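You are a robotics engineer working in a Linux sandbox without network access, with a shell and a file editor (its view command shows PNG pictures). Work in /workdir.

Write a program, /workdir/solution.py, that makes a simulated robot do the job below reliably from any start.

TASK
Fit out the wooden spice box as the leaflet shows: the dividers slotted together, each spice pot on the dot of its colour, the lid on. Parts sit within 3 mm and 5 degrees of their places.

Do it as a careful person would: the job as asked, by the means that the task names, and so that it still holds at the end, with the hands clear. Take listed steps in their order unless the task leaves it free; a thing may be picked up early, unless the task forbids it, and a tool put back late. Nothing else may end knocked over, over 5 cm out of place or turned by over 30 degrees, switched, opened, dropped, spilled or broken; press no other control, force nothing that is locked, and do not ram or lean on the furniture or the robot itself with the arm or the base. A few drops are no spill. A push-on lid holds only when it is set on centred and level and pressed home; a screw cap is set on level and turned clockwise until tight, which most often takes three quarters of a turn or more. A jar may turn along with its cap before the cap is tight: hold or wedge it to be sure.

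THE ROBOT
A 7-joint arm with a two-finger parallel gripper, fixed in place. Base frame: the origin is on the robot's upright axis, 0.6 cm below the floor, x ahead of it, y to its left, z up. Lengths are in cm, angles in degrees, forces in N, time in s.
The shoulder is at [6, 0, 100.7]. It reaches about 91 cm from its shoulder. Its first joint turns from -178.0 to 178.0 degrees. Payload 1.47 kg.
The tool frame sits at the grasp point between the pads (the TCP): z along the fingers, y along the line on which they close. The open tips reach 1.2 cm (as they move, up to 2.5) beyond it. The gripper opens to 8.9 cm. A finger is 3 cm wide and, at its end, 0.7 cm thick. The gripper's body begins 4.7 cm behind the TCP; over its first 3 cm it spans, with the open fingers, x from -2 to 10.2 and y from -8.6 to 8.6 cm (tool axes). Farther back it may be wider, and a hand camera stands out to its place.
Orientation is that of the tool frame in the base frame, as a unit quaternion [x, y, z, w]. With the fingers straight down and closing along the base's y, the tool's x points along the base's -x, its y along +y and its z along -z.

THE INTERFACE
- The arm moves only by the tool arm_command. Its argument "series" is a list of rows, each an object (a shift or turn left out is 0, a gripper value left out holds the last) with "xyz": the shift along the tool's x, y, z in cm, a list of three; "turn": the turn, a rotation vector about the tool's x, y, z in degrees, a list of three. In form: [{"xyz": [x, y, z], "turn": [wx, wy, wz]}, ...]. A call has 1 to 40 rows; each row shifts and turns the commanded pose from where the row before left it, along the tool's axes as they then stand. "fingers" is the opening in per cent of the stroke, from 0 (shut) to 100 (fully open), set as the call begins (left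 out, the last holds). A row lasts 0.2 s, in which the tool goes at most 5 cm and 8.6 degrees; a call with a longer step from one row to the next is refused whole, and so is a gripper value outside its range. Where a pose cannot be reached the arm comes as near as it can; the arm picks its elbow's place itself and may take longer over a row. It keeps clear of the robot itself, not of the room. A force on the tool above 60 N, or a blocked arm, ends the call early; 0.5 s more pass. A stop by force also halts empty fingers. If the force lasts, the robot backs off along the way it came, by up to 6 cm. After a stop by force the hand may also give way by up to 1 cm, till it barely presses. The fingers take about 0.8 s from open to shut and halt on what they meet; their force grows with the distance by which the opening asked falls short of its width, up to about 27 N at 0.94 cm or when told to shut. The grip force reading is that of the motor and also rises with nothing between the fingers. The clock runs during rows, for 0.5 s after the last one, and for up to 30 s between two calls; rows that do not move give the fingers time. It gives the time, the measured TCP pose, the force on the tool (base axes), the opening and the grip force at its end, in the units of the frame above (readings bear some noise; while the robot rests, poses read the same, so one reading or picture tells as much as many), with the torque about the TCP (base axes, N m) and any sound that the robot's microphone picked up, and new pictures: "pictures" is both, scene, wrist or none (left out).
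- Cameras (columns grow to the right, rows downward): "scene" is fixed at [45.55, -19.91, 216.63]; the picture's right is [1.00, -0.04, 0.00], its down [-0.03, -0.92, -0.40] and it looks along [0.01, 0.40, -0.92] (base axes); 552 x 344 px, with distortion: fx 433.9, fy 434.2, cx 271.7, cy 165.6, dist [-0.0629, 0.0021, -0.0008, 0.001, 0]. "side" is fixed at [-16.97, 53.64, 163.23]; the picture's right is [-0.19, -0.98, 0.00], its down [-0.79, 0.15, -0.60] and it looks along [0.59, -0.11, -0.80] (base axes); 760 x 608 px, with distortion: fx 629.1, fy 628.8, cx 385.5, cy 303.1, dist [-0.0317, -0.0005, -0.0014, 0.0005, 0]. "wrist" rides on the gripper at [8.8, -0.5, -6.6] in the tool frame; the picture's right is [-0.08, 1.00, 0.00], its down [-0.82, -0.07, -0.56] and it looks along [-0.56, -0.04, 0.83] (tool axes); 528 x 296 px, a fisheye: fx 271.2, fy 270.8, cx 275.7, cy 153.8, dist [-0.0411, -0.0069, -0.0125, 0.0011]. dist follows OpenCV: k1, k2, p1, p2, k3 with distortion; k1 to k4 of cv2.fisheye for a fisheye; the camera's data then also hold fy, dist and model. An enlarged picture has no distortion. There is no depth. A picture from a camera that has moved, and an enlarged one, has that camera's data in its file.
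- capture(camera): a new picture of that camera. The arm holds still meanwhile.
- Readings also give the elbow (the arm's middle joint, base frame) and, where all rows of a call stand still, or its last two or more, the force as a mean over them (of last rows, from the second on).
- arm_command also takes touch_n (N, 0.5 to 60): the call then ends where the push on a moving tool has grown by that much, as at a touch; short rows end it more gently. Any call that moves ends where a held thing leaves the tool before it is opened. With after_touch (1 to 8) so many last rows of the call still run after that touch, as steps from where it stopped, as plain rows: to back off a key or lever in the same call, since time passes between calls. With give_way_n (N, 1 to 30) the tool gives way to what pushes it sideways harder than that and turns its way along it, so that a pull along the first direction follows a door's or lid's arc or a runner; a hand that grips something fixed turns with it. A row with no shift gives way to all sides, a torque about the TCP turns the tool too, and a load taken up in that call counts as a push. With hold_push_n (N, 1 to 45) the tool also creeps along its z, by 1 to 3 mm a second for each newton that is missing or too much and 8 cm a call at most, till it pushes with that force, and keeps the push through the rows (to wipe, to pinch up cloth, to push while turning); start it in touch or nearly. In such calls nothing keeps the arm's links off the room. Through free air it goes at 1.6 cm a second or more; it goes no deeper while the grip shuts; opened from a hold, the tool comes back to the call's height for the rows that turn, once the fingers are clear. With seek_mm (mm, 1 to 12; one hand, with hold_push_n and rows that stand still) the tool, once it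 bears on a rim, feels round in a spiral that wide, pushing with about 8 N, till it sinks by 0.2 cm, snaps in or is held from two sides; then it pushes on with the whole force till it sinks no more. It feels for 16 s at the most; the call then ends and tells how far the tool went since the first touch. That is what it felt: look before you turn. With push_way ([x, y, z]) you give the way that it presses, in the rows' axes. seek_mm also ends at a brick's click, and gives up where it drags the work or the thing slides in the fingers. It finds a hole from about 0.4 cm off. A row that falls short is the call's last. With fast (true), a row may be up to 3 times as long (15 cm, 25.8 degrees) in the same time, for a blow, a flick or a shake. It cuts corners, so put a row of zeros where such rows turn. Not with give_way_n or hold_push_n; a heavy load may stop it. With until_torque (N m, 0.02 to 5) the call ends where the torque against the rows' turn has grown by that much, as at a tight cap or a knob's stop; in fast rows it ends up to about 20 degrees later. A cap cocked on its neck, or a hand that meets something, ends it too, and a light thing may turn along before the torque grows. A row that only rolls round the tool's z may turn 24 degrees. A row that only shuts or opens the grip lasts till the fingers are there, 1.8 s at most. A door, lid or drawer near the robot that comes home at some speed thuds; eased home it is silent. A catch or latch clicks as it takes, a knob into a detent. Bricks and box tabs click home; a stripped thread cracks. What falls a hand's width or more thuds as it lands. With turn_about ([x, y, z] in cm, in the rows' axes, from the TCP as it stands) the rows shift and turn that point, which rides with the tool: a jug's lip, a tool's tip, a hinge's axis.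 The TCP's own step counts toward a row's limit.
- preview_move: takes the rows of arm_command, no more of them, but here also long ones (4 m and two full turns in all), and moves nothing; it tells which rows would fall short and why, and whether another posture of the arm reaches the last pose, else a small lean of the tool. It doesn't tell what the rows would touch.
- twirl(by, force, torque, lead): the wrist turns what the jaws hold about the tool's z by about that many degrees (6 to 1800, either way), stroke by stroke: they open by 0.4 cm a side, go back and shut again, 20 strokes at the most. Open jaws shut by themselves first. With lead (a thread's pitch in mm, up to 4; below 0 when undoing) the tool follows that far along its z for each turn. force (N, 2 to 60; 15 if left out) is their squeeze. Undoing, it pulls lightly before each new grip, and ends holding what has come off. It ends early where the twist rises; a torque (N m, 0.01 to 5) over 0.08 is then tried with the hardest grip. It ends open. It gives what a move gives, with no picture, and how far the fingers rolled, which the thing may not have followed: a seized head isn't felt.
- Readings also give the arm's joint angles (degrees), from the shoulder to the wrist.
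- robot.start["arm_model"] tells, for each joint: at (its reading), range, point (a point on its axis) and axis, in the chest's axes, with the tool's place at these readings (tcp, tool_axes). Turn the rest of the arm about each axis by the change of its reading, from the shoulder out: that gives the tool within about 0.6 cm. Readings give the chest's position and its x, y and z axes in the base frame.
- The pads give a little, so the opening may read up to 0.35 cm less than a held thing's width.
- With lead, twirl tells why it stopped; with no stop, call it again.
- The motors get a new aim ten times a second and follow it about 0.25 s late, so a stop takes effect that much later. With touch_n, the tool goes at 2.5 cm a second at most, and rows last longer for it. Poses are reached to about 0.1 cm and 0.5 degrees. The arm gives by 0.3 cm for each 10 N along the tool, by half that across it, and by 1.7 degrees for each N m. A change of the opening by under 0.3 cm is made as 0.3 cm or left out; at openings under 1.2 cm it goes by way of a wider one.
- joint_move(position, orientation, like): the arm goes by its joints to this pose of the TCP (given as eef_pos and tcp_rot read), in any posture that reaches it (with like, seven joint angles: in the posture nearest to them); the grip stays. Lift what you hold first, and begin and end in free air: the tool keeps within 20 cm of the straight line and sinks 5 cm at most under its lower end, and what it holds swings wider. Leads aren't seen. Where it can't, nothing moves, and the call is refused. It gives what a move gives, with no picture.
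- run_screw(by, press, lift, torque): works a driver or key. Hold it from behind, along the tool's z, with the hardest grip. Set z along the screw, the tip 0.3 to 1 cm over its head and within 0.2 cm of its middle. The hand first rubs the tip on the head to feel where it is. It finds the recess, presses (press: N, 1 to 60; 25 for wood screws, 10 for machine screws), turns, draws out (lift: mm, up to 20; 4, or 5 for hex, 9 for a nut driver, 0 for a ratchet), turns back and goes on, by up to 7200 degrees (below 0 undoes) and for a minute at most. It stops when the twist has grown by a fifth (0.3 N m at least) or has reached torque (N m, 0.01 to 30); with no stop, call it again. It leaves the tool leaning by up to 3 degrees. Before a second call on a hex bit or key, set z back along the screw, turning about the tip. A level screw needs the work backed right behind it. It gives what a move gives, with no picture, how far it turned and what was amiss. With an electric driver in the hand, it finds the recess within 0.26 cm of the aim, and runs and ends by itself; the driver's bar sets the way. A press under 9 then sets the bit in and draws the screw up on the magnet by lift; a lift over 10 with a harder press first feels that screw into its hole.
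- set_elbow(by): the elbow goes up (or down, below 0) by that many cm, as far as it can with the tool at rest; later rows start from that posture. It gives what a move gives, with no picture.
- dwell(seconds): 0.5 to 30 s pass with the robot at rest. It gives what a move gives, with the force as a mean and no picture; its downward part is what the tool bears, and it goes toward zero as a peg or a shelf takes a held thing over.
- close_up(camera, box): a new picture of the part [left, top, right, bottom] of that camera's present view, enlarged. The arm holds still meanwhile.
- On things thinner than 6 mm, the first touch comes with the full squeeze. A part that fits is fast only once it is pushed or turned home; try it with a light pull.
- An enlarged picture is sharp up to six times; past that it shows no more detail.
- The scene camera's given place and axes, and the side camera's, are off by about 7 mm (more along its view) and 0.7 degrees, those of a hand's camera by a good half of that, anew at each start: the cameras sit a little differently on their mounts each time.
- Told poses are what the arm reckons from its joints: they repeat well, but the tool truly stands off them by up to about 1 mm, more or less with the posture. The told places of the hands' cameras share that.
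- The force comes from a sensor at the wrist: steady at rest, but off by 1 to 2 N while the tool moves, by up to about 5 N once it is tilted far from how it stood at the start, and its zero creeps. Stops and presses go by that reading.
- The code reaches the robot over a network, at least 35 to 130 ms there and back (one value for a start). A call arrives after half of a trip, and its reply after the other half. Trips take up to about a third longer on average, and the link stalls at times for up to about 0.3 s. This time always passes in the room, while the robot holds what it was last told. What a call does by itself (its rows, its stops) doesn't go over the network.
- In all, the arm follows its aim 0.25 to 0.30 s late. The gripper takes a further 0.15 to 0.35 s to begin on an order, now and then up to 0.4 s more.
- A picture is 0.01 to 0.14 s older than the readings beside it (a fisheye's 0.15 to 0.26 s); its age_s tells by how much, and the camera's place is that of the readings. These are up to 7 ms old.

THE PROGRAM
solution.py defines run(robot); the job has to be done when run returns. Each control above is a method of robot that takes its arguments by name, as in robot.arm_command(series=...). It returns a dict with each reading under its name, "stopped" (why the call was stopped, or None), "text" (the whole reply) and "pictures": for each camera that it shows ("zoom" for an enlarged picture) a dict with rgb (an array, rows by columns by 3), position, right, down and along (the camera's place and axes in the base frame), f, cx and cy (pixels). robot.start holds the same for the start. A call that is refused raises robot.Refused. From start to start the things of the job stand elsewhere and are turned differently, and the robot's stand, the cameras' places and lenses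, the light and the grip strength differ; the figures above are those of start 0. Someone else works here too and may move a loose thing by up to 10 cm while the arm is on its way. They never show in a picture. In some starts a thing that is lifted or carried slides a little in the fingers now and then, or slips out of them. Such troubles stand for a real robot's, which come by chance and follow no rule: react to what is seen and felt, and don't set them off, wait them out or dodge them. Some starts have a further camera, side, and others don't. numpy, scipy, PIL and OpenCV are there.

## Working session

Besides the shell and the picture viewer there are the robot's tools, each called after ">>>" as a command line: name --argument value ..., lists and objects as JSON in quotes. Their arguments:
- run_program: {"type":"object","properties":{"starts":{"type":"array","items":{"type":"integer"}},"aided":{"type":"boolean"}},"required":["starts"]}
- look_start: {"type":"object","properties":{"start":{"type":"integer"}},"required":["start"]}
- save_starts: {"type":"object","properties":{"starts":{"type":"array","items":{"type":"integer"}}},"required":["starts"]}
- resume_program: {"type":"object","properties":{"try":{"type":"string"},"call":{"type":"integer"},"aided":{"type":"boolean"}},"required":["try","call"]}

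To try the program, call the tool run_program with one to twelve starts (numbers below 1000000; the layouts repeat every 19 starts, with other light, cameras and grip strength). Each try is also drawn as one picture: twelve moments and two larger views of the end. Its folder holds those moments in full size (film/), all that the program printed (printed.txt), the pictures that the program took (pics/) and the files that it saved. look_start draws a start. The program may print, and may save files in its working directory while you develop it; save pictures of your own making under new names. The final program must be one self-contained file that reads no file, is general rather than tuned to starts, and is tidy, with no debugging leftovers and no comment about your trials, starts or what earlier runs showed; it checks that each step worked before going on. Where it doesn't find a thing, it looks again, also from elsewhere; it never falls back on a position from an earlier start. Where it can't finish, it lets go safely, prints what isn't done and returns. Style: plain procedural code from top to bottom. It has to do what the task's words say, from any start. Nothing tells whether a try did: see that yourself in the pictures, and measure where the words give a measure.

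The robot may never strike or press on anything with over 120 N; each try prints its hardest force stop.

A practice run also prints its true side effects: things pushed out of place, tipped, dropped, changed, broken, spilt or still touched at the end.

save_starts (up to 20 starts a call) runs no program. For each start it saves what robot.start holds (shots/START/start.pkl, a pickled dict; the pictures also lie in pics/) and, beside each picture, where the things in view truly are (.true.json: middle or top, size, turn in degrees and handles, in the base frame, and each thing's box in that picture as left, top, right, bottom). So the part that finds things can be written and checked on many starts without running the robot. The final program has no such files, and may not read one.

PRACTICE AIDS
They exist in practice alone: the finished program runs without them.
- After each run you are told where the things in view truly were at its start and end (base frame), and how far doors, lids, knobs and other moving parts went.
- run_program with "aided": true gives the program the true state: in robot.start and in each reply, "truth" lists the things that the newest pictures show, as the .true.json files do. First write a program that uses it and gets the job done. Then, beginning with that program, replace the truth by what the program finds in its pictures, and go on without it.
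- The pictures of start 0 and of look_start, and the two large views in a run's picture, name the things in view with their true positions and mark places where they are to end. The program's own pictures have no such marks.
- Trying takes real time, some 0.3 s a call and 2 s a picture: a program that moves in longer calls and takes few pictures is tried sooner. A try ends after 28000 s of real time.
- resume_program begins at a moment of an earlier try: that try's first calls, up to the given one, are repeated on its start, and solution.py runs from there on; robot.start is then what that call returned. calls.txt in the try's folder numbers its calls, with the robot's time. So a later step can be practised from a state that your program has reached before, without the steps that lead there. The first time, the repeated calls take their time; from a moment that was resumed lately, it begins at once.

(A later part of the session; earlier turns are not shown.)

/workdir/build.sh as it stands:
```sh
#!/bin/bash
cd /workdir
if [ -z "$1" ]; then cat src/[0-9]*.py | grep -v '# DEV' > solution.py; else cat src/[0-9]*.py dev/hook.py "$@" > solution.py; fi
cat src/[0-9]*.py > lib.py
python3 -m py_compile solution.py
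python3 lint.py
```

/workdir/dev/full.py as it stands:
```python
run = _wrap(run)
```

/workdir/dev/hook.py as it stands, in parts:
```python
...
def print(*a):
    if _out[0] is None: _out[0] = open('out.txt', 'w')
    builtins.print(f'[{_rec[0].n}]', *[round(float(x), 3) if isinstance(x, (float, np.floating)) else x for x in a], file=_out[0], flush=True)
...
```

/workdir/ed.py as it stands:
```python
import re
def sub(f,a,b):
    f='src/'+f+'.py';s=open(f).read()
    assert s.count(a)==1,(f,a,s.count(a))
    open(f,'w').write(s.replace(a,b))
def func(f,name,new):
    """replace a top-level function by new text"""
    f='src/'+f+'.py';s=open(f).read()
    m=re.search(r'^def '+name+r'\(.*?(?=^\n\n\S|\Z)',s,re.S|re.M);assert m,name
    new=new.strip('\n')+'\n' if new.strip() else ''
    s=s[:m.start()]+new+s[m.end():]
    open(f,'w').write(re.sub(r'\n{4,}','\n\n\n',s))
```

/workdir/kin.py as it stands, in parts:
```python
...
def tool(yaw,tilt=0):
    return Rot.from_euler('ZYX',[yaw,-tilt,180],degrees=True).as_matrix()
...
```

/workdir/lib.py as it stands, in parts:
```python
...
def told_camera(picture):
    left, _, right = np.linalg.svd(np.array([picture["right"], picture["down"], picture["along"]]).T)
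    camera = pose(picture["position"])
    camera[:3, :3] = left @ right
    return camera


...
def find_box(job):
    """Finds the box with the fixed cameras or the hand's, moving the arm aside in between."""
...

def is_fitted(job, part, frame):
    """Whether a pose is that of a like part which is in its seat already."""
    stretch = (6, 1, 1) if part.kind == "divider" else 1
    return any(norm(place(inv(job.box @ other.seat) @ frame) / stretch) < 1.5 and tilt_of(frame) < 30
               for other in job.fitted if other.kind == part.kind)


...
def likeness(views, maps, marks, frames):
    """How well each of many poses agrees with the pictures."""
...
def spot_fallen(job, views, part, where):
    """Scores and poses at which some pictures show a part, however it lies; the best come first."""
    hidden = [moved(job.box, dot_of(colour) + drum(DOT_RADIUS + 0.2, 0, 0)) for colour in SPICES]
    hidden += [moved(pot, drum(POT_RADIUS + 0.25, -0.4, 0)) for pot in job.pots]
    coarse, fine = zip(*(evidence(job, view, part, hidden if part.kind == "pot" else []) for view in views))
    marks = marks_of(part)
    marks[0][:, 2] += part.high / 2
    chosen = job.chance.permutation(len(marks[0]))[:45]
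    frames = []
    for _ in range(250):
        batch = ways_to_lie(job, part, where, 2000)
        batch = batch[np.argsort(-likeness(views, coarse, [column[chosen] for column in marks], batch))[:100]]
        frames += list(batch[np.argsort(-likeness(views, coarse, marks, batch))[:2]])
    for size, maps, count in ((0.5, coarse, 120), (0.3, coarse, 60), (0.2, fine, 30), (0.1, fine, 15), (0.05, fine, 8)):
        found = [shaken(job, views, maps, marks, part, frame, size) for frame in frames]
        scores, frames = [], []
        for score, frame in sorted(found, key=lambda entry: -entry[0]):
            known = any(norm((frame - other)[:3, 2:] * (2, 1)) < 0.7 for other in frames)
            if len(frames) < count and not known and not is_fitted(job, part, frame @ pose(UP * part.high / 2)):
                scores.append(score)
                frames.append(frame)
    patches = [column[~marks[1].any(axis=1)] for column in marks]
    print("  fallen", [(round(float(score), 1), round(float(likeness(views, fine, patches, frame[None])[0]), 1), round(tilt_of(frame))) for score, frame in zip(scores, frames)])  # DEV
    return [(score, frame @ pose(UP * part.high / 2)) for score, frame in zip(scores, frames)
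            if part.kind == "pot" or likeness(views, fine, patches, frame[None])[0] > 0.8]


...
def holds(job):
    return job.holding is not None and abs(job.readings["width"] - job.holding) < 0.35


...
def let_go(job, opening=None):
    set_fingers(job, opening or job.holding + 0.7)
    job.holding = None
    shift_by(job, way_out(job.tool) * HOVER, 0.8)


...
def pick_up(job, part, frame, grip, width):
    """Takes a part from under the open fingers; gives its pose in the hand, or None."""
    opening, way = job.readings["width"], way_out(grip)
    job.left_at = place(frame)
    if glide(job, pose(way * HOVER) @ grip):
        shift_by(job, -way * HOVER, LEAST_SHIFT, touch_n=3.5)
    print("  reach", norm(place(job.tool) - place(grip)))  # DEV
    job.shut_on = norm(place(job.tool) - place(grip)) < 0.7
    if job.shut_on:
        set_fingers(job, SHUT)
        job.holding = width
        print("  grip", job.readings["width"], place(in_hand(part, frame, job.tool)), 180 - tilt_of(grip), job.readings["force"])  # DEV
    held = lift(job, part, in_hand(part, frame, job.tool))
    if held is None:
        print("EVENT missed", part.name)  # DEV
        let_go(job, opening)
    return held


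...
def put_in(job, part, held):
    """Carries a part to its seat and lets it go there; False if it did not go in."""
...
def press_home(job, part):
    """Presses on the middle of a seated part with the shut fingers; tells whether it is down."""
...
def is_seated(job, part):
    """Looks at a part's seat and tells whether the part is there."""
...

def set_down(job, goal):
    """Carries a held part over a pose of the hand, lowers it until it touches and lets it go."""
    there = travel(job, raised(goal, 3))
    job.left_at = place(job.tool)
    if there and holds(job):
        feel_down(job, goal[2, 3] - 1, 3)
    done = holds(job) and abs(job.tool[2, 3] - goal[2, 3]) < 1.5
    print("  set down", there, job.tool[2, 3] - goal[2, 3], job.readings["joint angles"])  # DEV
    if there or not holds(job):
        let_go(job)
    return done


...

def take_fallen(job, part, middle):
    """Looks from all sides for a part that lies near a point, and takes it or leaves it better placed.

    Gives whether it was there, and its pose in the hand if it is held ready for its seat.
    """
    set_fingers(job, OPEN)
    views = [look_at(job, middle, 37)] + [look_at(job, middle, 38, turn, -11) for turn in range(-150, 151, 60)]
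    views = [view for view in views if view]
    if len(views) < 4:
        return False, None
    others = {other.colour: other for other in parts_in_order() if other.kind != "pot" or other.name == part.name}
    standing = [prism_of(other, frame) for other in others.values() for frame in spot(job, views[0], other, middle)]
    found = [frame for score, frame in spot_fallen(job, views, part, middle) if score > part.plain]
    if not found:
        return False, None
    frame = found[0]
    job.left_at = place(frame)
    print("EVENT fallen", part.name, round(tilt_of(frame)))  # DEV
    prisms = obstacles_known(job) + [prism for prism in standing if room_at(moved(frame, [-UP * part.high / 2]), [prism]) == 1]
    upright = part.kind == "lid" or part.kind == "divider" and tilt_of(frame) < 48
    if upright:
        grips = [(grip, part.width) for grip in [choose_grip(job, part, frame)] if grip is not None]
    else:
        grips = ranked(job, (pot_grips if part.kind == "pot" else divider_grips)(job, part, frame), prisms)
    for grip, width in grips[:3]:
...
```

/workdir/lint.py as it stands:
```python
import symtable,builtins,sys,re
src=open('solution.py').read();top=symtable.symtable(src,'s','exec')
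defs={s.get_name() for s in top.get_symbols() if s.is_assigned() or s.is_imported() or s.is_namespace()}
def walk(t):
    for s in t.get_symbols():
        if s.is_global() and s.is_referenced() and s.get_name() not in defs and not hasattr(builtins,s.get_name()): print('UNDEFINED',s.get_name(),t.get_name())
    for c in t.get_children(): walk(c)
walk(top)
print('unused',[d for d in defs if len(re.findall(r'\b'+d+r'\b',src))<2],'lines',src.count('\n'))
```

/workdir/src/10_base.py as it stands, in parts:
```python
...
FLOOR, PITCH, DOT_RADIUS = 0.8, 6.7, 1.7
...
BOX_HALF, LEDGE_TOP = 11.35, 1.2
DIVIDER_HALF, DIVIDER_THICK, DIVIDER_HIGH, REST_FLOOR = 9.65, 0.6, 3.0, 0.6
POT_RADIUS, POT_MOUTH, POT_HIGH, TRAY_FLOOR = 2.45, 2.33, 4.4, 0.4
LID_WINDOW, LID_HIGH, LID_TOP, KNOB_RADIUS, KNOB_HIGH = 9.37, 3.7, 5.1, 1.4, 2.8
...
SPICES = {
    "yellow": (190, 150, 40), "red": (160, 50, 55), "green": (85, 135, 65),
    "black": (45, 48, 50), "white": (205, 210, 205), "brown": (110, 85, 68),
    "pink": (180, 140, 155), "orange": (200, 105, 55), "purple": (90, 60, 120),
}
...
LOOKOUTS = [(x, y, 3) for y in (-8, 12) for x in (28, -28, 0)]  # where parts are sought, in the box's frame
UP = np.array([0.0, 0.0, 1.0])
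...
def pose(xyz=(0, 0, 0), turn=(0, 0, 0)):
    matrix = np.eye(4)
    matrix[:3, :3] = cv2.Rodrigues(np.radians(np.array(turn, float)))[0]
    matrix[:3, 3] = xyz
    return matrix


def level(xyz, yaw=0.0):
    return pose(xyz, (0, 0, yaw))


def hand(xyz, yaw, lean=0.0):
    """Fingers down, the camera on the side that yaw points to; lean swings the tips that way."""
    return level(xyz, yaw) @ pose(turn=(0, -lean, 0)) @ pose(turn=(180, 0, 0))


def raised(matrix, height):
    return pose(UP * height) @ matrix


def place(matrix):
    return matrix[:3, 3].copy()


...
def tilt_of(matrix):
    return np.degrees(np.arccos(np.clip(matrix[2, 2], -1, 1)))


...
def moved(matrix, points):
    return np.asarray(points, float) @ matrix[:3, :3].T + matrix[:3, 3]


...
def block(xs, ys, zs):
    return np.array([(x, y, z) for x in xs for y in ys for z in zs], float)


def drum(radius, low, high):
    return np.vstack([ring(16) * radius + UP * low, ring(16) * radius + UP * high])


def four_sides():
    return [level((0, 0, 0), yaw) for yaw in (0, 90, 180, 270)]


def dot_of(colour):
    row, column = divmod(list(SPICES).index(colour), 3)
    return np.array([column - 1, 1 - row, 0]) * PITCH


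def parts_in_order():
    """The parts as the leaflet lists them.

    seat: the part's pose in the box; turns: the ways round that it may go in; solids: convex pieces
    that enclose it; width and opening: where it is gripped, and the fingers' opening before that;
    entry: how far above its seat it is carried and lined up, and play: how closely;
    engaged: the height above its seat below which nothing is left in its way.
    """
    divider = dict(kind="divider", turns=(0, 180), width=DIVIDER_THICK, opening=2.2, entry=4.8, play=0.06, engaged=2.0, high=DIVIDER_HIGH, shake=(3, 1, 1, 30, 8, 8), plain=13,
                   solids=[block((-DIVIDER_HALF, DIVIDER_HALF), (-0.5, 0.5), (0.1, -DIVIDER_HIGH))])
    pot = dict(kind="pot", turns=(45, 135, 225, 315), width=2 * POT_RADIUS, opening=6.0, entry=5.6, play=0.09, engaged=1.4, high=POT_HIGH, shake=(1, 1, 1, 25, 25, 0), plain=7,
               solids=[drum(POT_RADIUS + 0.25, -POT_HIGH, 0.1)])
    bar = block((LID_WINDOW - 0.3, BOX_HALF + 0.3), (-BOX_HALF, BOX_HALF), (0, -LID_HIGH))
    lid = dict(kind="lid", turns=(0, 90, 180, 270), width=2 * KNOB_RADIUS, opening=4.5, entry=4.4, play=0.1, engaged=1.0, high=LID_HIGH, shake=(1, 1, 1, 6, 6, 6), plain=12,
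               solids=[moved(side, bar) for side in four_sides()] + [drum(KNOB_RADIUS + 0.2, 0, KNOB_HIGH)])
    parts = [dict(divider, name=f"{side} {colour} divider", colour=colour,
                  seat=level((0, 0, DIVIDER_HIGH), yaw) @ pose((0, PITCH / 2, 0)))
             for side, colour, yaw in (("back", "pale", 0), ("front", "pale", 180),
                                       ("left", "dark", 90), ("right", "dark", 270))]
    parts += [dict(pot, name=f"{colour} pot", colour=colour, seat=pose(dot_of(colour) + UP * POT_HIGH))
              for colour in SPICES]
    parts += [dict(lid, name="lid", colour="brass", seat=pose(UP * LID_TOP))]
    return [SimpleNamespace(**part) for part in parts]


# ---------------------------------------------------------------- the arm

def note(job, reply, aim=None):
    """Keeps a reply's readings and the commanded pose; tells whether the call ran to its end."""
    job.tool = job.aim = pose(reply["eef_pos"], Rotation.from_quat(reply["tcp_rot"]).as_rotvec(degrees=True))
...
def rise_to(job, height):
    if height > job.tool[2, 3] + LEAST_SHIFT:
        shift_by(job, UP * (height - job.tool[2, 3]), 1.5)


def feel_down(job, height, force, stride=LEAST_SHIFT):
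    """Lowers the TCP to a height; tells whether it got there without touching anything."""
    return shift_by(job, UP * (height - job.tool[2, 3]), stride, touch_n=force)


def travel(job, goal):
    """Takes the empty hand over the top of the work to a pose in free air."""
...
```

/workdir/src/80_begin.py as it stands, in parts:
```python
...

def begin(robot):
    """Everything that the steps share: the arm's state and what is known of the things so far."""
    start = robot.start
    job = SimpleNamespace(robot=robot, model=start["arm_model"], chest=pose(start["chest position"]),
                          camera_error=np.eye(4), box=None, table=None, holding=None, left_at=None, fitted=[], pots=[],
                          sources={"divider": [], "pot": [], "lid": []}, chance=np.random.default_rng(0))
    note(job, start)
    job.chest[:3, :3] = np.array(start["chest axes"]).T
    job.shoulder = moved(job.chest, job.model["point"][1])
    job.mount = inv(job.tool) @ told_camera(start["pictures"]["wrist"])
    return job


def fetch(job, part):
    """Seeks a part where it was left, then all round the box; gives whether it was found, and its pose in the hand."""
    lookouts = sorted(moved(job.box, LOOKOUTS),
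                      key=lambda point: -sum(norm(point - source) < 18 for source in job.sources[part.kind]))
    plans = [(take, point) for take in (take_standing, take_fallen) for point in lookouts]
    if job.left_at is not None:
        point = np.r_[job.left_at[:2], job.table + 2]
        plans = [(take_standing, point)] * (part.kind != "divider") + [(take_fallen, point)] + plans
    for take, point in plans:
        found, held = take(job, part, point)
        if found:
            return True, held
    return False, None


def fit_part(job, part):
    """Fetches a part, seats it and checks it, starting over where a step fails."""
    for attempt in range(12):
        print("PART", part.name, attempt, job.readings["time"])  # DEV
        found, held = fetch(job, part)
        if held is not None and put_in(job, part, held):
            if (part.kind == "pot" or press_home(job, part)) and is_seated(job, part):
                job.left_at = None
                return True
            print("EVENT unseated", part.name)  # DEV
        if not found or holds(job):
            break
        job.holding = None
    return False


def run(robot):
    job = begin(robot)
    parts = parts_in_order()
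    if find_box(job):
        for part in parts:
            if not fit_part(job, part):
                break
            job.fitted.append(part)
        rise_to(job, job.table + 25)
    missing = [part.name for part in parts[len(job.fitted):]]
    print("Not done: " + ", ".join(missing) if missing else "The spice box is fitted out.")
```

```bash
cd /workdir && cat > /tmp/e.py <<'EOF'
from ed import *
func('10_base','apart','')
func('10_base','parts_in_order','''
def parts_in_order():
    """The parts as the leaflet lists them.

    seat: the part's pose in the box; turns: the ways round that it may go in; high: its height;
    solids: convex pieces that enclose it; width and opening: the fingers' gap on it and before they take it;
    entry: how far above its seat it is carried and lined up, and play: how closely;
    engaged: the height above its seat below which nothing is left in its way;
    shake: the steps in which its pose is sought after a fall, and plain: the score at which it counts as seen.
    """
    divider = dict(kind="divider", turns=(0, 180), high=DIVIDER_HIGH, width=DIVIDER_THICK, opening=2.2,
                   entry=4.8, play=0.06, engaged=2.0, shake=(3, 1, 1, 30, 8, 8), plain=13,
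                   solids=[block((-DIVIDER_HALF, DIVIDER_HALF), (-0.5, 0.5), (0.1, -DIVIDER_HIGH))])
    pot = dict(kind="pot", turns=(45, 135, 225, 315), high=POT_HIGH, width=2 * POT_RADIUS, opening=6.0,
               entry=5.6, play=0.09, engaged=1.4, shake=(1, 1, 1, 25, 25, 0), plain=7,
               solids=[drum(POT_RADIUS + 0.25, -POT_HIGH, 0.1)])
    bar = block((LID_WINDOW - 0.3, BOX_HALF + 0.3), (-BOX_HALF, BOX_HALF), (0, -LID_HIGH))
    lid = dict(kind="lid", turns=(0, 90, 180, 270), high=LID_HIGH, width=2 * KNOB_RADIUS, opening=4.5,
               entry=4.4, play=0.1, engaged=1.0, shake=(1, 1, 1, 6, 6, 6), plain=12,
               solids=[moved(side, bar) for side in four_sides()] + [drum(KNOB_RADIUS + 0.2, 0, KNOB_HIGH)])
    parts = [dict(divider, name=f"{side} {colour} divider", colour=colour,
                  seat=level((0, 0, DIVIDER_HIGH), yaw) @ pose((0, PITCH / 2, 0)))
             for side, colour, yaw in (("back", "pale", 0), ("front", "pale", 180),
                                       ("left", "dark", 90), ("right", "dark", 270))]
    parts += [dict(pot, name=f"{colour} pot", colour=colour, seat=pose(dot_of(colour) + UP * POT_HIGH))
              for colour in SPICES]
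    parts += [dict(lid, name="lid", colour="brass", seat=pose(UP * LID_TOP))]
    return [SimpleNamespace(**part) for part in parts]
''')
func('40_parts','is_fitted','''
def same_spot(part, frame, other):
    """Whether two poses are too close to be those of two parts."""
    return norm(place(inv(other) @ frame) / ((6, 1, 1) if part.kind == "divider" else 1)) < 1.8


def is_fitted(job, part, frame):
    """Whether a pose is that of a like part which is in its seat already."""
    return tilt_of(frame) < 30 and any(same_spot(part, frame, job.box @ other.seat)
                                       for other in job.fitted if other.kind == part.kind)
''')
sub('45_fallen','''    return [(score, frame @ pose(UP * part.high / 2)) for score, frame in zip(scores, frames)
            if part.kind == "pot" or likeness(views, fine, patches, frame[None])[0] > 0.8]''',
'''    return [(score, frame @ pose(UP * part.high / 2)) for index, (score, frame) in enumerate(zip(scores, frames))
            if score > part.plain and not any(same_spot(part, frame, better) for better in frames[:index])
            and (part.kind == "pot" or likeness(views, fine, patches, frame[None])[0] > 0.8)]''')
sub('60_recover','''    others = {other.colour: other for other in parts_in_order() if other.kind != "pot" or other.name == part.name}
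''','''    others = {other.kind == "pot" or other.colour: other for other in [*parts_in_order(), part]}
''')
sub('60_recover','''    found = [frame for score, frame in spot_fallen(job, views, part, middle) if score > part.plain]
    if not found:
        return False, None
    frame = found[0]
''','''    found = spot_fallen(job, views, part, middle)
    if not found:
        return False, None
    _, frame = max(found, key=lambda entry: entry[0] - 8 * is_untouched(job, part, entry[1]))
''')
sub('60_recover','''def take_fallen(''','''def is_untouched(job, part, frame):
    """Whether a pose is that of a divider's twin, which still stands in the rest."""
    return part.kind == "divider" and tilt_of(frame) < 12 and all(
        norm(place(frame) - source) > 2 for source in job.sources["divider"])


def take_fallen(''')
func('60_recover','set_down','''
def set_down(job, goal):
    """Carries a held part over a pose of the hand, lowers it until it touches and lets it go; tells whether it is there."""
    travel(job, raised(goal, 3))
    job.left_at = place(job.tool)
    if holds(job):
        feel_down(job, goal[2, 3] - 1, 3)
    there = holds(job) and norm(place(job.tool) - place(goal)) < 1.5
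    print("  set down", there, job.tool[2, 3] - goal[2, 3], job.readings["joint angles"])  # DEV
    let_go(job)
    return there
''')
sub('50_handle','''    job.left_at = place(frame)
    if glide''','''    job.left_at, job.taken_at = place(frame), grip
    if glide''')
func('80_begin','begin','''
def begin(robot):
    """Everything that the steps share: the arm's state and what is known of the things so far."""
    start = robot.start
    job = SimpleNamespace(
        robot=robot, model=start["arm_model"], chest=pose(start["chest position"]), camera_error=np.eye(4),
        box=None, table=None, colours=None, chance=np.random.default_rng(0),
        fitted=[],  # the parts that are in their seats
        pots=[],  # the other pots in the last picture
        sources={"divider": [], "pot": [], "lid": []},  # where parts stood when they were taken
        holding=None, taken_at=None, shut_on=False,  # the last grip: its width, its pose, whether the fingers got there
        left_at=None, mishaps=[])  # where the part in work was last, and where parts were lost before
    note(job, start)
    job.chest[:3, :3] = np.array(start["chest axes"]).T
    job.shoulder = moved(job.chest, job.model["point"][1])
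    job.mount = inv(job.tool) @ told_camera(start["pictures"]["wrist"])
    return job
''')
func('80_begin','fetch','''
def fetch(job, part):
    """Seeks a part where it was left, then all round the box; gives whether it was found, and its pose in the hand."""
    lookouts = sorted(moved(job.box, LOOKOUTS),
                      key=lambda point: -sum(norm(point - source) < 18 for source in job.sources[part.kind]))
    plans = []
    if job.left_at is not None:
        point = np.r_[job.left_at[:2], job.table + 2]
        job.mishaps = [point] + [other for other in job.mishaps if norm(other - point) > 8]
        plans = [(take_fallen, point)] if part.kind == "divider" else [(take_standing, point), (take_fallen, point)]
    plans += [(take_standing, point) for point in 2 * lookouts]
    plans += [(take_fallen, point) for point in job.mishaps + lookouts]
    for take, point in plans:
        found, held = take(job, part, point)
        if found:
            return True, held
    return False, None
''')
func('80_begin','fit_part','''
def fit_part(job, part, attempts, last_seen=None):
    """Fetches a part, seats it and checks it, starting over where a step fails."""
    job.left_at = last_seen
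    for attempt in range(attempts):
        print("PART", part.name, attempt, job.readings["time"])  # DEV
        found, held = fetch(job, part)
        if not found:
            break
        if held is not None and put_in(job, part, held):
            if (part.kind == "pot" or press_home(job, part)) and is_seated(job, part):
                job.fitted.append(part)
                return True
            print("EVENT unseated", part.name)  # DEV
        if holds(job):
            print("EVENT put back", part.name)  # DEV
            set_down(job, job.taken_at)
        job.holding = None
    return False


def fit_pots(job, pots):
    """Fits the pots. Then it goes over them again, for those that were hemmed in or have been jolted since."""
    for attempts in (5, 12, 12):
        troubles = 0
        for pot in pots:
            was_in = any(other is pot for other in job.fitted)
            job.fitted = [other for other in job.fitted if other is not pot]
            if was_in and is_seated(job, pot):
                job.fitted.append(pot)
            else:
                troubles += 1
                fit_part(job, pot, attempts, place(job.box @ pot.seat) if was_in else None)
        if not troubles:
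            break
    return sum(part.kind == "pot" for part in job.fitted) == len(pots)
''')
func('80_begin','run','''
def run(robot):
    job = begin(robot)
    parts = parts_in_order()
    dividers, pots, (lid,) = ([part for part in parts if part.kind == kind] for kind in ("divider", "pot", "lid"))
    try:
        if not find_box(job):
            print("The box was not found.")
        elif all(fit_part(job, divider, 12) for divider in dividers) and fit_pots(job, pots):
            fit_part(job, lid, 12)
    except robot.Refused as refusal:
        print("The robot refused a move:", refusal)
    if holds(job):
        feel_down(job, job.table + 2, 3)
        let_go(job)
    if job.table is not None:
        rise_to(job, job.table + 25)
    missing = [part.name for part in parts if not any(other is part for other in job.fitted)]
    print("Not in place: " + ", ".join(missing) if missing else "The spice box is fitted out.")
''')
EOF
python3 /tmp/e.py 2>&1 || PYTHONPATH=. python3 /tmp/e.py; ./build.sh dev/full.py
```

```text
unused ['_views'] lines 1474
```

>>> run_program --starts '[1,2,3,4,5,7,9,10,11,12]' --aided true

```text
start 1: the program ran to its end; ended at 720 s after 406 calls; force stops 0; side effects: none; picture: runs/016_start1/film.png
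truly, at the start (base frame, cm): wooden spice box middle [62.0, 21.6, 76.5], turned -37.0 degrees; pale divider middle [71.2, -7.3, 76.6], turned 127.0 degrees; dark divider middle [68.5, -9.3, 76.6], turned 127.0 degrees; pale divider middle [74.0, -5.3, 76.6], turned 127.0 degrees; dark divider middle [76.7, -3.2, 76.6], turned 127.0 degrees; yellow spice pot middle [39.4, 38.9, 77.2], turned -175.0 degrees; red spice pot middle [45.1, 33.5, 77.2], turned 61.0 degrees; green spice pot middle [46.8, 45.2, 77.2], turned 26.0 degrees; black spice pot middle [32.4, 37.4, 77.2], turned -8.0 degrees; white spice pot middle [39.8, 55.0, 77.2], turned -96.0 degrees; brown spice pot middle [33.4, 44.6, 77.2], turned 98.0 degrees; pink spice pot middle [37.2, 30.2, 77.2], turned 136.0 degrees; orange spice pot middle [50.7, 38.3, 77.2], turned -29.0 degrees; purple spice pot middle [26.1, 42.1, 77.2], turned -151.0 degrees; spice box lid middle [88.9, 9.3, 77.8], turned -40.0 degrees; white parts tray middle [39.6, 41.3, 75.2], turned -46.0 degrees
truly, at the end (base frame, cm): wooden spice box middle [61.8, 21.2, 76.5], turned -37.0 degrees; pale divider middle [63.8, 23.9, 76.8], turned 143.0 degrees; dark divider middle [59.1, 23.2, 76.8], turned -127.0 degrees; pale divider middle [59.8, 18.6, 76.8], turned 143.0 degrees; dark divider middle [64.5, 19.3, 76.8], turned -127.0 degrees; yellow spice pot middle [60.3, 30.5, 77.5], turned -145.0 degrees; red spice pot middle [65.8, 26.6, 77.5], turned 80.0 degrees; green spice pot middle [71.1, 22.5, 77.5], turned 86.0 degrees; black spice pot middle [56.4, 25.3, 77.5], turned -32.0 degrees; white spice pot middle [61.7, 21.2, 77.5], turned -32.0 degrees; brown spice pot middle [67.1, 17.2, 77.5], turned 137.0 degrees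; pink spice pot middle [52.4, 19.8, 77.5], turned 160.0 degrees; orange spice pot middle [57.8, 15.8, 77.5], turned 28.0 degrees; purple spice pot middle [63.2, 11.9, 77.5], turned -116.0 degrees; spice box lid middle [61.9, 21.2, 80.0], turned -37.0 degrees; white parts tray middle [39.6, 41.3, 75.2], turned -46.0 degrees

start 2: the program ran to its end; ended at 756 s after 434 calls; force stops 0; side effects: none; picture: runs/016_start2/film.png
truly, at the start (base frame, cm): wooden spice box middle [56.6, 19.5, 77.0], turned -42.0 degrees; pale divider middle [69.4, -11.8, 77.1], turned 139.0 degrees; dark divider middle [67.2, -14.4, 77.1], turned 139.0 degrees; pale divider middle [71.6, -9.3, 77.1], turned 139.0 degrees; dark divider middle [73.9, -6.7, 77.1], turned 139.0 degrees; yellow spice pot middle [19.7, 32.6, 77.6], turned 48.0 degrees; red spice pot middle [34.9, 43.1, 77.6], turned 65.0 degrees; green spice pot middle [33.0, 24.5, 77.6], turned 148.0 degrees; black spice pot middle [27.0, 30.8, 77.6], turned -42.0 degrees; white spice pot middle [42.3, 37.6, 77.6], turned 106.0 degrees; brown spice pot middle [35.7, 30.7, 77.6], turned -3.0 degrees; pink spice pot middle [32.0, 35.5, 77.6], turned 156.0 degrees; orange spice pot middle [28.1, 44.2, 77.6], turned 90.0 degrees; purple spice pot middle [23.4, 37.6, 77.6], turned 62.0 degrees; spice box lid middle [86.0, 8.9, 78.2], turned -27.0 degrees; white parts tray middle [30.5, 35.7, 75.7], turned -33.0 degrees
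truly, at the end (base frame, cm): wooden spice box middle [56.6, 19.5, 77.0], turned -42.0 degrees; pale divider middle [54.4, 17.0, 77.3], turned 138.0 degrees; dark divider middle [54.1, 21.7, 77.3], turned -132.0 degrees; pale divider middle [58.9, 21.9, 77.3], turned 138.0 degrees; dark divider middle [59.1, 17.2, 77.3], turned -132.0 degrees; yellow spice pot middle [56.2, 28.9, 78.0], turned 33.0 degrees; red spice pot middle [61.2, 24.4, 78.0], turned 111.0 degrees; green spice pot middle [66.0, 19.9, 78.0], turned 128.0 degrees; black spice pot middle [51.6, 24.0, 78.0], turned -35.0 degrees; white spice pot middle [56.6, 19.5, 78.0], turned 149.0 degrees; brown spice pot middle [61.6, 15.0, 78.0], turned 23.0 degrees; pink spice pot middle [47.1, 19.0, 78.0], turned -175.0 degrees; orange spice pot middle [52.1, 14.5, 78.0], turned 128.0 degrees; purple spice pot middle [57.1, 10.0, 78.0], turned 89.0 degrees; spice box lid middle [56.7, 19.6, 80.4], turned -42.0 degrees; white parts tray middle [30.5, 35.7, 75.7], turned -33.0 degrees

start 3: the program ran to its end; ended at 684 s after 390 calls; force stops 0; side effects: none; picture: runs/016_start3/film.png
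truly, at the start (base frame, cm): wooden spice box middle [47.5, 26.4, 76.8], turned -47.0 degrees; pale divider middle [64.5, -0.6, 76.9], turned 135.0 degrees; dark divider middle [57.3, -7.9, 76.9], turned -45.0 degrees; pale divider middle [62.1, -3.0, 76.9], turned 135.0 degrees; dark divider middle [59.7, -5.4, 76.9], turned -45.0 degrees; yellow spice pot middle [26.2, 57.0, 77.4], turned -164.0 degrees; red spice pot middle [13.3, 44.0, 77.4], turned -6.0 degrees; green spice pot middle [18.1, 50.6, 77.4], turned 137.0 degrees; black spice pot middle [18.2, 39.9, 77.4], turned 21.0 degrees; white spice pot middle [30.5, 40.8, 77.4], turned 85.0 degrees; brown spice pot middle [25.1, 37.5, 77.4], turned -40.0 degrees; pink spice pot middle [23.4, 47.1, 77.4], turned -156.0 degrees; orange spice pot middle [29.2, 51.5, 77.4], turned 64.0 degrees; purple spice pot middle [34.3, 46.6, 77.4], turned 128.0 degrees; spice box lid middle [74.4, 14.8, 78.0], turned -51.0 degrees; white parts tray middle [24.5, 46.7, 75.4], turned -41.0 degrees
truly, at the end (base frame, cm): wooden spice box middle [47.5, 26.4, 76.8], turned -47.0 degrees; pale divider middle [50.0, 28.7, 77.1], turned 133.0 degrees; dark divider middle [45.3, 28.9, 77.1], turned 43.0 degrees; pale divider middle [45.1, 24.1, 77.1], turned 133.0 degrees; dark divider middle [49.8, 24.0, 77.1], turned 43.0 degrees; yellow spice pot middle [47.8, 35.9, 77.8], turned -117.0 degrees; red spice pot middle [52.4, 30.9, 77.8], turned 11.0 degrees; green spice pot middle [57.0, 26.1, 77.8], turned 168.0 degrees; black spice pot middle [43.0, 31.3, 77.8], turned 35.0 degrees; white spice pot middle [47.5, 26.5, 77.8], turned 61.0 degrees; brown spice pot middle [52.1, 21.5, 77.8], turned -14.0 degrees; pink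 spice pot middle [38.0, 26.8, 77.8], turned -148.0 degrees; orange spice pot middle [42.7, 21.9, 77.8], turned 116.0 degrees; purple spice pot middle [47.2, 17.0, 77.8], turned 177.0 degrees; spice box lid middle [47.5, 26.4, 80.2], turned -47.0 degrees; white parts tray middle [24.5, 46.7, 75.4], turned -41.0 degrees

start 4: the program ran to its end; ended at 673 s after 388 calls; force stops 0; side effects: none; picture: runs/016_start4/film.png
truly, at the start (base frame, cm): wooden spice box middle [57.2, 19.9, 75.5], turned -46.0 degrees; pale divider middle [71.5, -8.1, 75.6], turned 143.0 degrees; dark divider middle [69.4, -10.8, 75.6], turned 143.0 degrees; pale divider middle [73.6, -5.4, 75.6], turned 143.0 degrees; dark divider middle [67.4, -13.5, 75.6], turned 143.0 degrees; yellow spice pot middle [22.2, 44.2, 76.1], turned -37.0 degrees; red spice pot middle [25.6, 30.0, 76.1], turned -96.0 degrees; green spice pot middle [17.5, 37.1, 76.1], turned 18.0 degrees; black spice pot middle [41.7, 39.2, 76.1], turned 26.0 degrees; white spice pot middle [31.3, 36.4, 76.1], turned -126.0 degrees; brown spice pot middle [36.7, 32.5, 76.1], turned -109.0 degrees; pink spice pot middle [35.5, 42.8, 76.1], turned -180.0 degrees; orange spice pot middle [31.8, 28.5, 76.1], turned -96.0 degrees; purple spice pot middle [30.9, 48.9, 76.1], turned 42.0 degrees; spice box lid middle [82.2, 9.3, 76.8], turned -40.0 degrees; white parts tray middle [30.3, 38.0, 74.2], turned -33.0 degrees
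truly, at the end (base frame, cm): wooden spice box middle [57.2, 19.9, 75.5], turned -46.0 degrees; pale divider middle [54.8, 17.6, 75.8], turned 133.0 degrees; dark divider middle [59.6, 17.5, 75.8], turned -136.0 degrees; pale divider middle [59.7, 22.2, 75.8], turned 133.0 degrees; dark divider middle [55.0, 22.3, 75.8], turned -136.0 degrees; yellow spice pot middle [57.5, 29.4, 76.5], turned -12.0 degrees; red spice pot middle [62.1, 24.5, 76.5], turned -84.0 degrees; green spice pot middle [66.6, 19.6, 76.5], turned 34.0 degrees; black spice pot middle [52.6, 24.8, 76.5], turned 76.0 degrees; white spice pot middle [57.2, 19.9, 76.5], turned -103.0 degrees; brown spice pot middle [61.8, 15.1, 76.5], turned -117.0 degrees; pink spice pot middle [47.6, 20.2, 76.5], turned -137.0 degrees; orange spice pot middle [52.4, 15.3, 76.5], turned -81.0 degrees; purple spice pot middle [56.9, 10.4, 76.5], turned 88.0 degrees; spice box lid middle [57.3, 19.9, 79.0], turned -46.0 degrees; white parts tray middle [30.3, 38.1, 74.2], turned -33.0 degrees

start 5: the program ran to its end; ended at 806 s after 439 calls; force stops 1, the hardest at 60 N; side effects: none; picture: runs/016_start5/film.png
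truly, at the start (base frame, cm): wooden spice box middle [54.5, 26.2, 76.2], turned -49.0 degrees; pale divider middle [57.4, -4.8, 76.3], turned 129.0 degrees; dark divider middle [60.1, -2.7, 76.3], turned 129.0 degrees; pale divider middle [65.3, 1.6, 76.3], turned -51.0 degrees; dark divider middle [62.7, -0.5, 76.3], turned -51.0 degrees; yellow spice pot middle [44.1, 45.5, 76.9], turned 13.0 degrees; red spice pot middle [30.7, 52.6, 76.9], turned -67.0 degrees; green spice pot middle [30.4, 35.8, 76.9], turned 8.0 degrees; black spice pot middle [25.0, 50.2, 76.9], turned -48.0 degrees; white spice pot middle [26.8, 43.0, 76.9], turned -36.0 degrees; brown spice pot middle [41.4, 51.7, 76.9], turned 159.0 degrees; pink spice pot middle [35.8, 48.7, 76.9], turned 119.0 degrees; orange spice pot middle [38.3, 39.7, 76.9], turned 143.0 degrees; purple spice pot middle [35.7, 57.5, 76.9], turned 83.0 degrees; spice box lid middle [81.7, 10.3, 77.5], turned -49.0 degrees; white parts tray middle [34.6, 48.0, 74.9], turned -54.0 degrees
truly, at the end (base frame, cm): wooden spice box middle [54.6, 26.2, 76.2], turned -49.0 degrees; pale divider middle [52.1, 24.0, 76.5], turned 131.0 degrees; dark divider middle [52.5, 28.8, 76.5], turned -139.0 degrees; pale divider middle [57.2, 28.4, 76.5], turned -49.0 degrees; dark divider middle [56.8, 23.6, 76.5], turned 41.0 degrees; yellow spice pot middle [55.2, 35.7, 77.2], turned 69.0 degrees; red spice pot middle [59.6, 30.6, 77.2], turned -66.0 degrees; green spice pot middle [64.1, 25.7, 77.2], turned 18.0 degrees; black spice pot middle [50.2, 31.3, 77.2], turned -21.0 degrees; white spice pot middle [54.6, 26.3, 77.2], turned -14.0 degrees; brown spice pot middle [59.0, 21.2, 77.2], turned 159.0 degrees; pink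 spice pot middle [45.1, 26.9, 77.2], turned 166.0 degrees; orange spice pot middle [49.6, 21.8, 77.2], turned 178.0 degrees; purple spice pot middle [53.9, 16.8, 77.2], turned 136.0 degrees; spice box lid middle [54.7, 26.3, 79.7], turned -49.0 degrees; divider rest middle [61.4, -1.6, 75.0], turned -51.0 degrees

start 7: the program ran to its end; ended at 690 s after 391 calls; force stops 0; side effects: none; picture: runs/016_start7/film.png
truly, at the start (base frame, cm): wooden spice box middle [64.7, 24.5, 76.6], turned -51.0 degrees; pale divider middle [68.0, -6.0, 76.7], turned 121.0 degrees; dark divider middle [73.9, -2.6, 76.7], turned -59.0 degrees; pale divider middle [71.0, -4.3, 76.7], turned -59.0 degrees; dark divider middle [76.8, -0.8, 76.7], turned 121.0 degrees; yellow spice pot middle [32.5, 45.3, 77.3], turned -76.0 degrees; red spice pot middle [45.4, 56.7, 77.3], turned 145.0 degrees; green spice pot middle [39.1, 41.4, 77.3], turned 30.0 degrees; black spice pot middle [38.6, 54.8, 77.3], turned -164.0 degrees; white spice pot middle [45.4, 46.4, 77.3], turned 90.0 degrees; brown spice pot middle [55.2, 44.6, 77.3], turned 176.0 degrees; pink spice pot middle [50.5, 52.9, 77.3], turned 19.0 degrees; orange spice pot middle [48.3, 39.1, 77.3], turned -118.0 degrees; purple spice pot middle [43.6, 34.1, 77.3], turned -98.0 degrees; spice box lid middle [92.5, 9.1, 77.9], turned -69.0 degrees; white parts tray middle [44.3, 46.8, 75.3], turned -50.0 degrees
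truly, at the end (base frame, cm): wooden spice box middle [64.7, 24.6, 76.6], turned -51.0 degrees; pale divider middle [67.3, 26.7, 76.9], turned 129.0 degrees; dark divider middle [62.6, 27.1, 76.9], turned 39.0 degrees; pale divider middle [62.2, 22.4, 76.9], turned -51.0 degrees; dark divider middle [66.9, 22.0, 76.9], turned -141.0 degrees; yellow spice pot middle [65.7, 34.0, 77.7], turned -51.0 degrees; red spice pot middle [69.9, 28.7, 77.7], turned 163.0 degrees; green spice pot middle [74.1, 23.6, 77.7], turned 52.0 degrees; black spice pot middle [60.5, 29.8, 77.7], turned -118.0 degrees; white spice pot middle [64.8, 24.6, 77.7], turned 125.0 degrees; brown spice pot middle [68.9, 19.4, 77.7], turned -131.0 degrees; pink spice pot middle [55.3, 25.5, 77.7], turned 73.0 degrees; orange spice pot middle [59.6, 20.4, 77.7], turned -127.0 degrees; purple spice pot middle [63.8, 15.2, 77.7], turned -85.0 degrees; spice box lid middle [64.8, 24.6, 80.1], turned -51.0 degrees; white parts tray middle [44.3, 46.8, 75.3], turned -50.0 degrees

start 9: the program ran to its end; ended at 867 s after 483 calls; force stops 0; side effects: none; picture: runs/016_start9/film.png
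truly, at the start (base frame, cm): wooden spice box middle [47.5, -31.9, 76.8], turned -94.0 degrees; pale divider middle [32.7, -58.5, 76.9], turned 81.0 degrees; dark divider middle [29.3, -58.0, 76.9], turned 81.0 degrees; pale divider middle [39.4, -59.6, 76.9], turned -99.0 degrees; dark divider middle [36.1, -59.0, 76.9], turned -99.0 degrees; yellow spice pot middle [39.6, 8.5, 77.4], turned -86.0 degrees; red spice pot middle [36.4, 3.4, 77.4], turned -92.0 degrees; green spice pot middle [44.9, 2.0, 77.4], turned -97.0 degrees; black spice pot middle [36.9, -3.0, 77.4], turned -34.0 degrees; white spice pot middle [48.6, 7.7, 77.4], turned -58.0 degrees; brown spice pot middle [51.2, -8.0, 77.4], turned 78.0 degrees; pink spice pot middle [45.0, -5.1, 77.4], turned -133.0 degrees; orange spice pot middle [51.5, 1.5, 77.4], turned -133.0 degrees; purple spice pot middle [56.2, 7.7, 77.4], turned 26.0 degrees; spice box lid middle [56.0, -59.1, 78.0], turned -92.0 degrees; white parts tray middle [45.9, 1.1, 75.4], turned -99.0 degrees
truly, at the end (base frame, cm): wooden spice box middle [47.9, -32.4, 76.8], turned -95.0 degrees; pale divider middle [44.6, -32.1, 77.1], turned 85.0 degrees; dark divider middle [48.2, -29.1, 77.1], turned 175.0 degrees; pale divider middle [51.3, -32.6, 77.1], turned -95.0 degrees; dark divider middle [47.6, -35.7, 77.1], turned -5.0 degrees; yellow spice pot middle [55.1, -26.3, 77.8], turned -40.0 degrees; red spice pot middle [54.6, -32.9, 77.8], turned -68.0 degrees; green spice pot middle [54.1, -39.7, 77.8], turned -150.0 degrees; black spice pot middle [48.5, -25.7, 77.8], turned -19.0 degrees; white spice pot middle [48.0, -32.4, 77.8], turned -17.0 degrees; brown spice pot middle [47.4, -39.0, 77.8], turned 98.0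 degrees; pink spice pot middle [41.8, -25.1, 77.8], turned -105.0 degrees; orange spice pot middle [41.2, -31.8, 77.8], turned -95.0 degrees; purple spice pot middle [40.7, -38.5, 77.8], turned 78.0 degrees; spice box lid middle [48.0, -32.4, 80.2], turned -95.0 degrees; white parts tray middle [45.9, 1.1, 75.4], turned -99.0 degrees

start 10: the program ran to its end; ended at 686 s after 388 calls; force stops 0; side effects: none; picture: runs/016_start10/film.png
truly, at the start (base frame, cm): wooden spice box middle [60.9, 29.0, 75.8], turned -48.0 degrees; pale divider middle [72.5, 4.1, 75.9], turned 122.0 degrees; dark divider middle [66.7, 0.4, 75.9], turned 122.0 degrees; pale divider middle [69.6, 2.3, 75.9], turned 122.0 degrees; dark divider middle [63.9, -1.4, 75.9], turned 122.0 degrees; yellow spice pot middle [51.2, 52.2, 76.4], turned -101.0 degrees; red spice pot middle [28.9, 52.8, 76.4], turned 132.0 degrees; green spice pot middle [33.7, 45.4, 76.4], turned -152.0 degrees; black spice pot middle [36.3, 57.1, 76.4], turned -103.0 degrees; white spice pot middle [41.0, 63.8, 76.4], turned 131.0 degrees; brown spice pot middle [45.6, 47.5, 76.4], turned 160.0 degrees; pink spice pot middle [40.8, 41.8, 76.4], turned -97.0 degrees; orange spice pot middle [40.0, 50.4, 76.4], turned 95.0 degrees; purple spice pot middle [45.5, 57.5, 76.4], turned 155.0 degrees; spice box lid middle [85.7, 12.2, 77.1], turned -54.0 degrees; white parts tray middle [40.7, 52.1, 74.4], turned -52.0 degrees
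truly, at the end (base frame, cm): wooden spice box middle [61.2, 29.0, 75.8], turned -48.0 degrees; pale divider middle [63.7, 31.3, 76.1], turned 132.0 degrees; dark divider middle [58.9, 31.5, 76.1], turned -138.0 degrees; pale divider middle [58.7, 26.8, 76.1], turned 132.0 degrees; dark divider middle [63.5, 26.5, 76.1], turned -138.0 degrees; yellow spice pot middle [61.6, 38.5, 76.8], turned -93.0 degrees; red spice pot middle [66.1, 33.5, 76.8], turned 163.0 degrees; green spice pot middle [70.6, 28.6, 76.8], turned -123.0 degrees; black spice pot middle [56.6, 33.9, 76.8], turned -58.0 degrees; white spice pot middle [61.2, 28.9, 76.8], turned 99.0 degrees; brown spice pot middle [65.7, 24.1, 76.8], turned 157.0 degrees; pink spice pot middle [51.7, 29.4, 76.8], turned -70.0 degrees; orange spice pot middle [56.3, 24.5, 76.8], turned 137.0 degrees; purple spice pot middle [60.7, 19.5, 76.8], turned -152.0 degrees; spice box lid middle [61.2, 29.1, 79.3], turned -48.0 degrees; divider rest middle [68.1, 1.3, 74.6], turned -57.0 degrees

start 11: the program ran to its end; ended at 685 s after 385 calls; force stops 0; side effects: none; picture: runs/016_start11/film.png
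truly, at the start (base frame, cm): wooden spice box middle [48.5, -25.5, 76.6], turned -92.0 degrees; pale divider middle [31.4, -50.0, 76.7], turned 84.0 degrees; dark divider middle [38.3, -49.6, 76.7], turned -95.0 degrees; pale divider middle [34.9, -49.3, 76.7], turned -95.0 degrees; dark divider middle [41.7, -49.9, 76.7], turned -95.0 degrees; yellow spice pot middle [53.5, 4.4, 77.2], turned -12.0 degrees; red spice pot middle [44.5, 13.9, 77.2], turned -87.0 degrees; green spice pot middle [45.0, 0.0, 77.2], turned -153.0 degrees; black spice pot middle [34.8, -2.3, 77.2], turned -123.0 degrees; white spice pot middle [45.4, 7.4, 77.2], turned -24.0 degrees; brown spice pot middle [37.5, 16.7, 77.2], turned 48.0 degrees; pink spice pot middle [51.5, -3.7, 77.2], turned 96.0 degrees; orange spice pot middle [53.1, 11.6, 77.2], turned -149.0 degrees; purple spice pot middle [35.2, 8.2, 77.2], turned -3.0 degrees; spice box lid middle [60.5, -54.7, 77.8], turned -91.0 degrees; white parts tray middle [45.2, 6.1, 75.2], turned -94.0 degrees
truly, at the end (base frame, cm): wooden spice box middle [48.6, -25.6, 76.6], turned -92.0 degrees; pale divider middle [51.9, -25.7, 76.9], turned 88.0 degrees; dark divider middle [48.7, -22.2, 76.9], turned -2.0 degrees; pale divider middle [45.2, -25.4, 76.9], turned -92.0 degrees; dark divider middle [48.5, -28.9, 76.9], turned -2.0 degrees; yellow spice pot middle [55.5, -19.1, 77.6], turned 36.0 degrees; red spice pot middle [55.2, -25.8, 77.6], turned -64.0 degrees; green spice pot middle [55.0, -32.5, 77.6], turned -121.0 degrees; black spice pot middle [48.8, -18.9, 77.6], turned -116.0 degrees; white spice pot middle [48.5, -25.5, 77.6], turned 9.0 degrees; brown spice pot middle [48.4, -32.3, 77.6], turned 73.0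 degrees; pink spice pot middle [42.1, -18.6, 77.6], turned 144.0 degrees; orange spice pot middle [41.8, -25.2, 77.6], turned -101.0 degrees; purple spice pot middle [41.7, -32.1, 77.6], turned 14.0 degrees; spice box lid middle [48.7, -25.7, 80.0], turned -92.0 degrees; divider rest middle [36.7, -49.4, 75.4], turned -96.0 degrees

start 12: the program ran to its end; ended at 742 s after 416 calls; force stops 0; side effects: none; picture: runs/016_start12/film.png
truly, at the start (base frame, cm): wooden spice box middle [48.0, -14.4, 75.4], turned -89.0 degrees; pale divider middle [31.5, -41.1, 75.5], turned 92.0 degrees; dark divider middle [34.9, -41.0, 75.5], turned 92.0 degrees; pale divider middle [38.3, -40.9, 75.5], turned 92.0 degrees; dark divider middle [41.7, -40.7, 75.5], turned 92.0 degrees; yellow spice pot middle [53.0, 16.6, 76.1], turned -115.0 degrees; red spice pot middle [36.6, 8.0, 76.1], turned 97.0 degrees; green spice pot middle [38.2, 22.6, 76.1], turned 55.0 degrees; black spice pot middle [39.2, 14.0, 76.1], turned 83.0 degrees; white spice pot middle [44.6, 23.8, 76.1], turned 153.0 degrees; brown spice pot middle [54.6, 8.1, 76.1], turned 150.0 degrees; pink spice pot middle [45.6, 16.5, 76.1], turned -10.0 degrees; orange spice pot middle [55.7, 23.3, 76.1], turned 7.0 degrees; purple spice pot middle [44.3, 6.3, 76.1], turned -34.0 degrees; spice box lid middle [57.1, -43.5, 76.7], turned -92.0 degrees; white parts tray middle [46.6, 14.8, 74.1], turned -92.0 degrees
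truly, at the end (base frame, cm): wooden spice box middle [48.0, -14.4, 75.4], turned -89.0 degrees; pale divider middle [44.7, -14.5, 75.7], turned 91.0 degrees; dark divider middle [48.0, -11.1, 75.7], turned -179.0 degrees; pale divider middle [51.4, -14.4, 75.7], turned 91.0 degrees; dark divider middle [48.1, -17.7, 75.7], turned -179.0 degrees; yellow spice pot middle [54.8, -7.7, 76.4], turned -89.0 degrees; red spice pot middle [54.7, -14.4, 76.4], turned 127.0 degrees; green spice pot middle [54.8, -21.0, 76.4], turned 36.0 degrees; black spice pot middle [48.0, -7.7, 76.4], turned 56.0 degrees; white spice pot middle [48.0, -14.4, 76.4], turned 131.0 degrees; brown spice pot middle [48.1, -21.1, 76.4], turned -149.0 degrees; pink spice pot middle [41.3, -7.8, 76.4], turned 23.0 degrees; orange spice pot middle [41.3, -14.5, 76.4], turned 58.0 degrees; purple spice pot middle [41.5, -21.3, 76.4], turned 2.0 degrees; spice box lid middle [48.1, -14.4, 78.9], turned -89.0 degrees; white parts tray middle [46.6, 14.8, 74.1], turned -92.0 degrees
```

```bash
cd /workdir; python3 score.py 016; grep -n '!!' runs/016_start5/out.txt | cut -c1-250
```

```text
016_start1 {'divider': 0.11, 'pot': 0.16, 'lid': 0.11} reach 0 ['block left dark divider@100:3.125', 'rubbed left dark divider 1.795@102', 'block right dark divider@130:3.436', 'rubbed right dark divider 0.476@132', 'drop yellow pot@157', 'missed yellow pot@157'] [406] The spice box is fitted out.
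016_start2 {'divider': 0.09, 'pot': 0.16, 'lid': 0.21} reach 1 ['unseen in hand@36', 'unseen in hand@38', 'unseen in hand@40', 'block right dark divider@156:2.462', 'rubbed right dark divider 2.172@158', 'unseen in hand@163', 'unseen in hand@165', 'block right dark divider@166:2.032', 'rubbed right dark divider 1.862@168'] [434] The spice box is fitted out.
016_start3 {'divider': 0.1, 'pot': 0.12, 'lid': 0.15} reach 0 [] [390] The spice box is fitted out.
016_start4 {'divider': 0.11, 'pot': 0.14, 'lid': 0.11} reach 0 [] [388] The spice box is fitted out.
016_start5 {'divider': 0.12, 'pot': 0.18, 'lid': 0.15} reach 0 ['unseen in hand@70', 'unseen in hand@72', 'unseen in hand@74', 'unseen in hand@76', 'unseen in hand@78', 'block front pale divider@79:3.112', 'rubbed front pale divider 0.602@81', 'unseated front pale divider@88', 'fallen front pale divider 13@104'] [439] The spice box is fitted out.
016_start7 {'divider': 0.09, 'pot': 0.22, 'lid': 0.11} reach 0 ['block lid@380:1.854', 'rubbed lid 0.144@382'] [391] The spice box is fitted out.
016_start9 {'divider': 0.1, 'pot': 0.11, 'lid': 0.18} reach 0 ['unseated lid@394', 'fallen lid 1@415', 'unseated lid@437', 'fallen lid 0@459'] [483] The spice box is fitted out.
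016_start10 {'divider': 0.08, 'pot': 0.12, 'lid': 0.11} reach 0 ['block left dark divider@95:2.994', 'rubbed left dark divider 0.024@97'] [388] The spice box is fitted out.
016_start11 {'divider': 0.08, 'pot': 0.15, 'lid': 0.21} reach 0 [] [385] The spice box is fitted out.
016_start12 {'divider': 0.08, 'pot': 0.2, 'lid': 0.11} reach 0 ['missed white pot@254', 'block lid@405:1.822', 'rubbed lid 0.072@407'] [416] The spice box is fitted out.
282:[436]   !! ['stops so far: 1, the hardest at 60 N', 'stopped in row 1: the force on the tool passed its limit at 60 N (the readings are from after the stop); the commanded pose is now the measured one']
284:[437]   !! ['stops so far: 1, the hardest at 60 N']
285:[438]   !! ['stops so far: 1, the hardest at 60 N']
```

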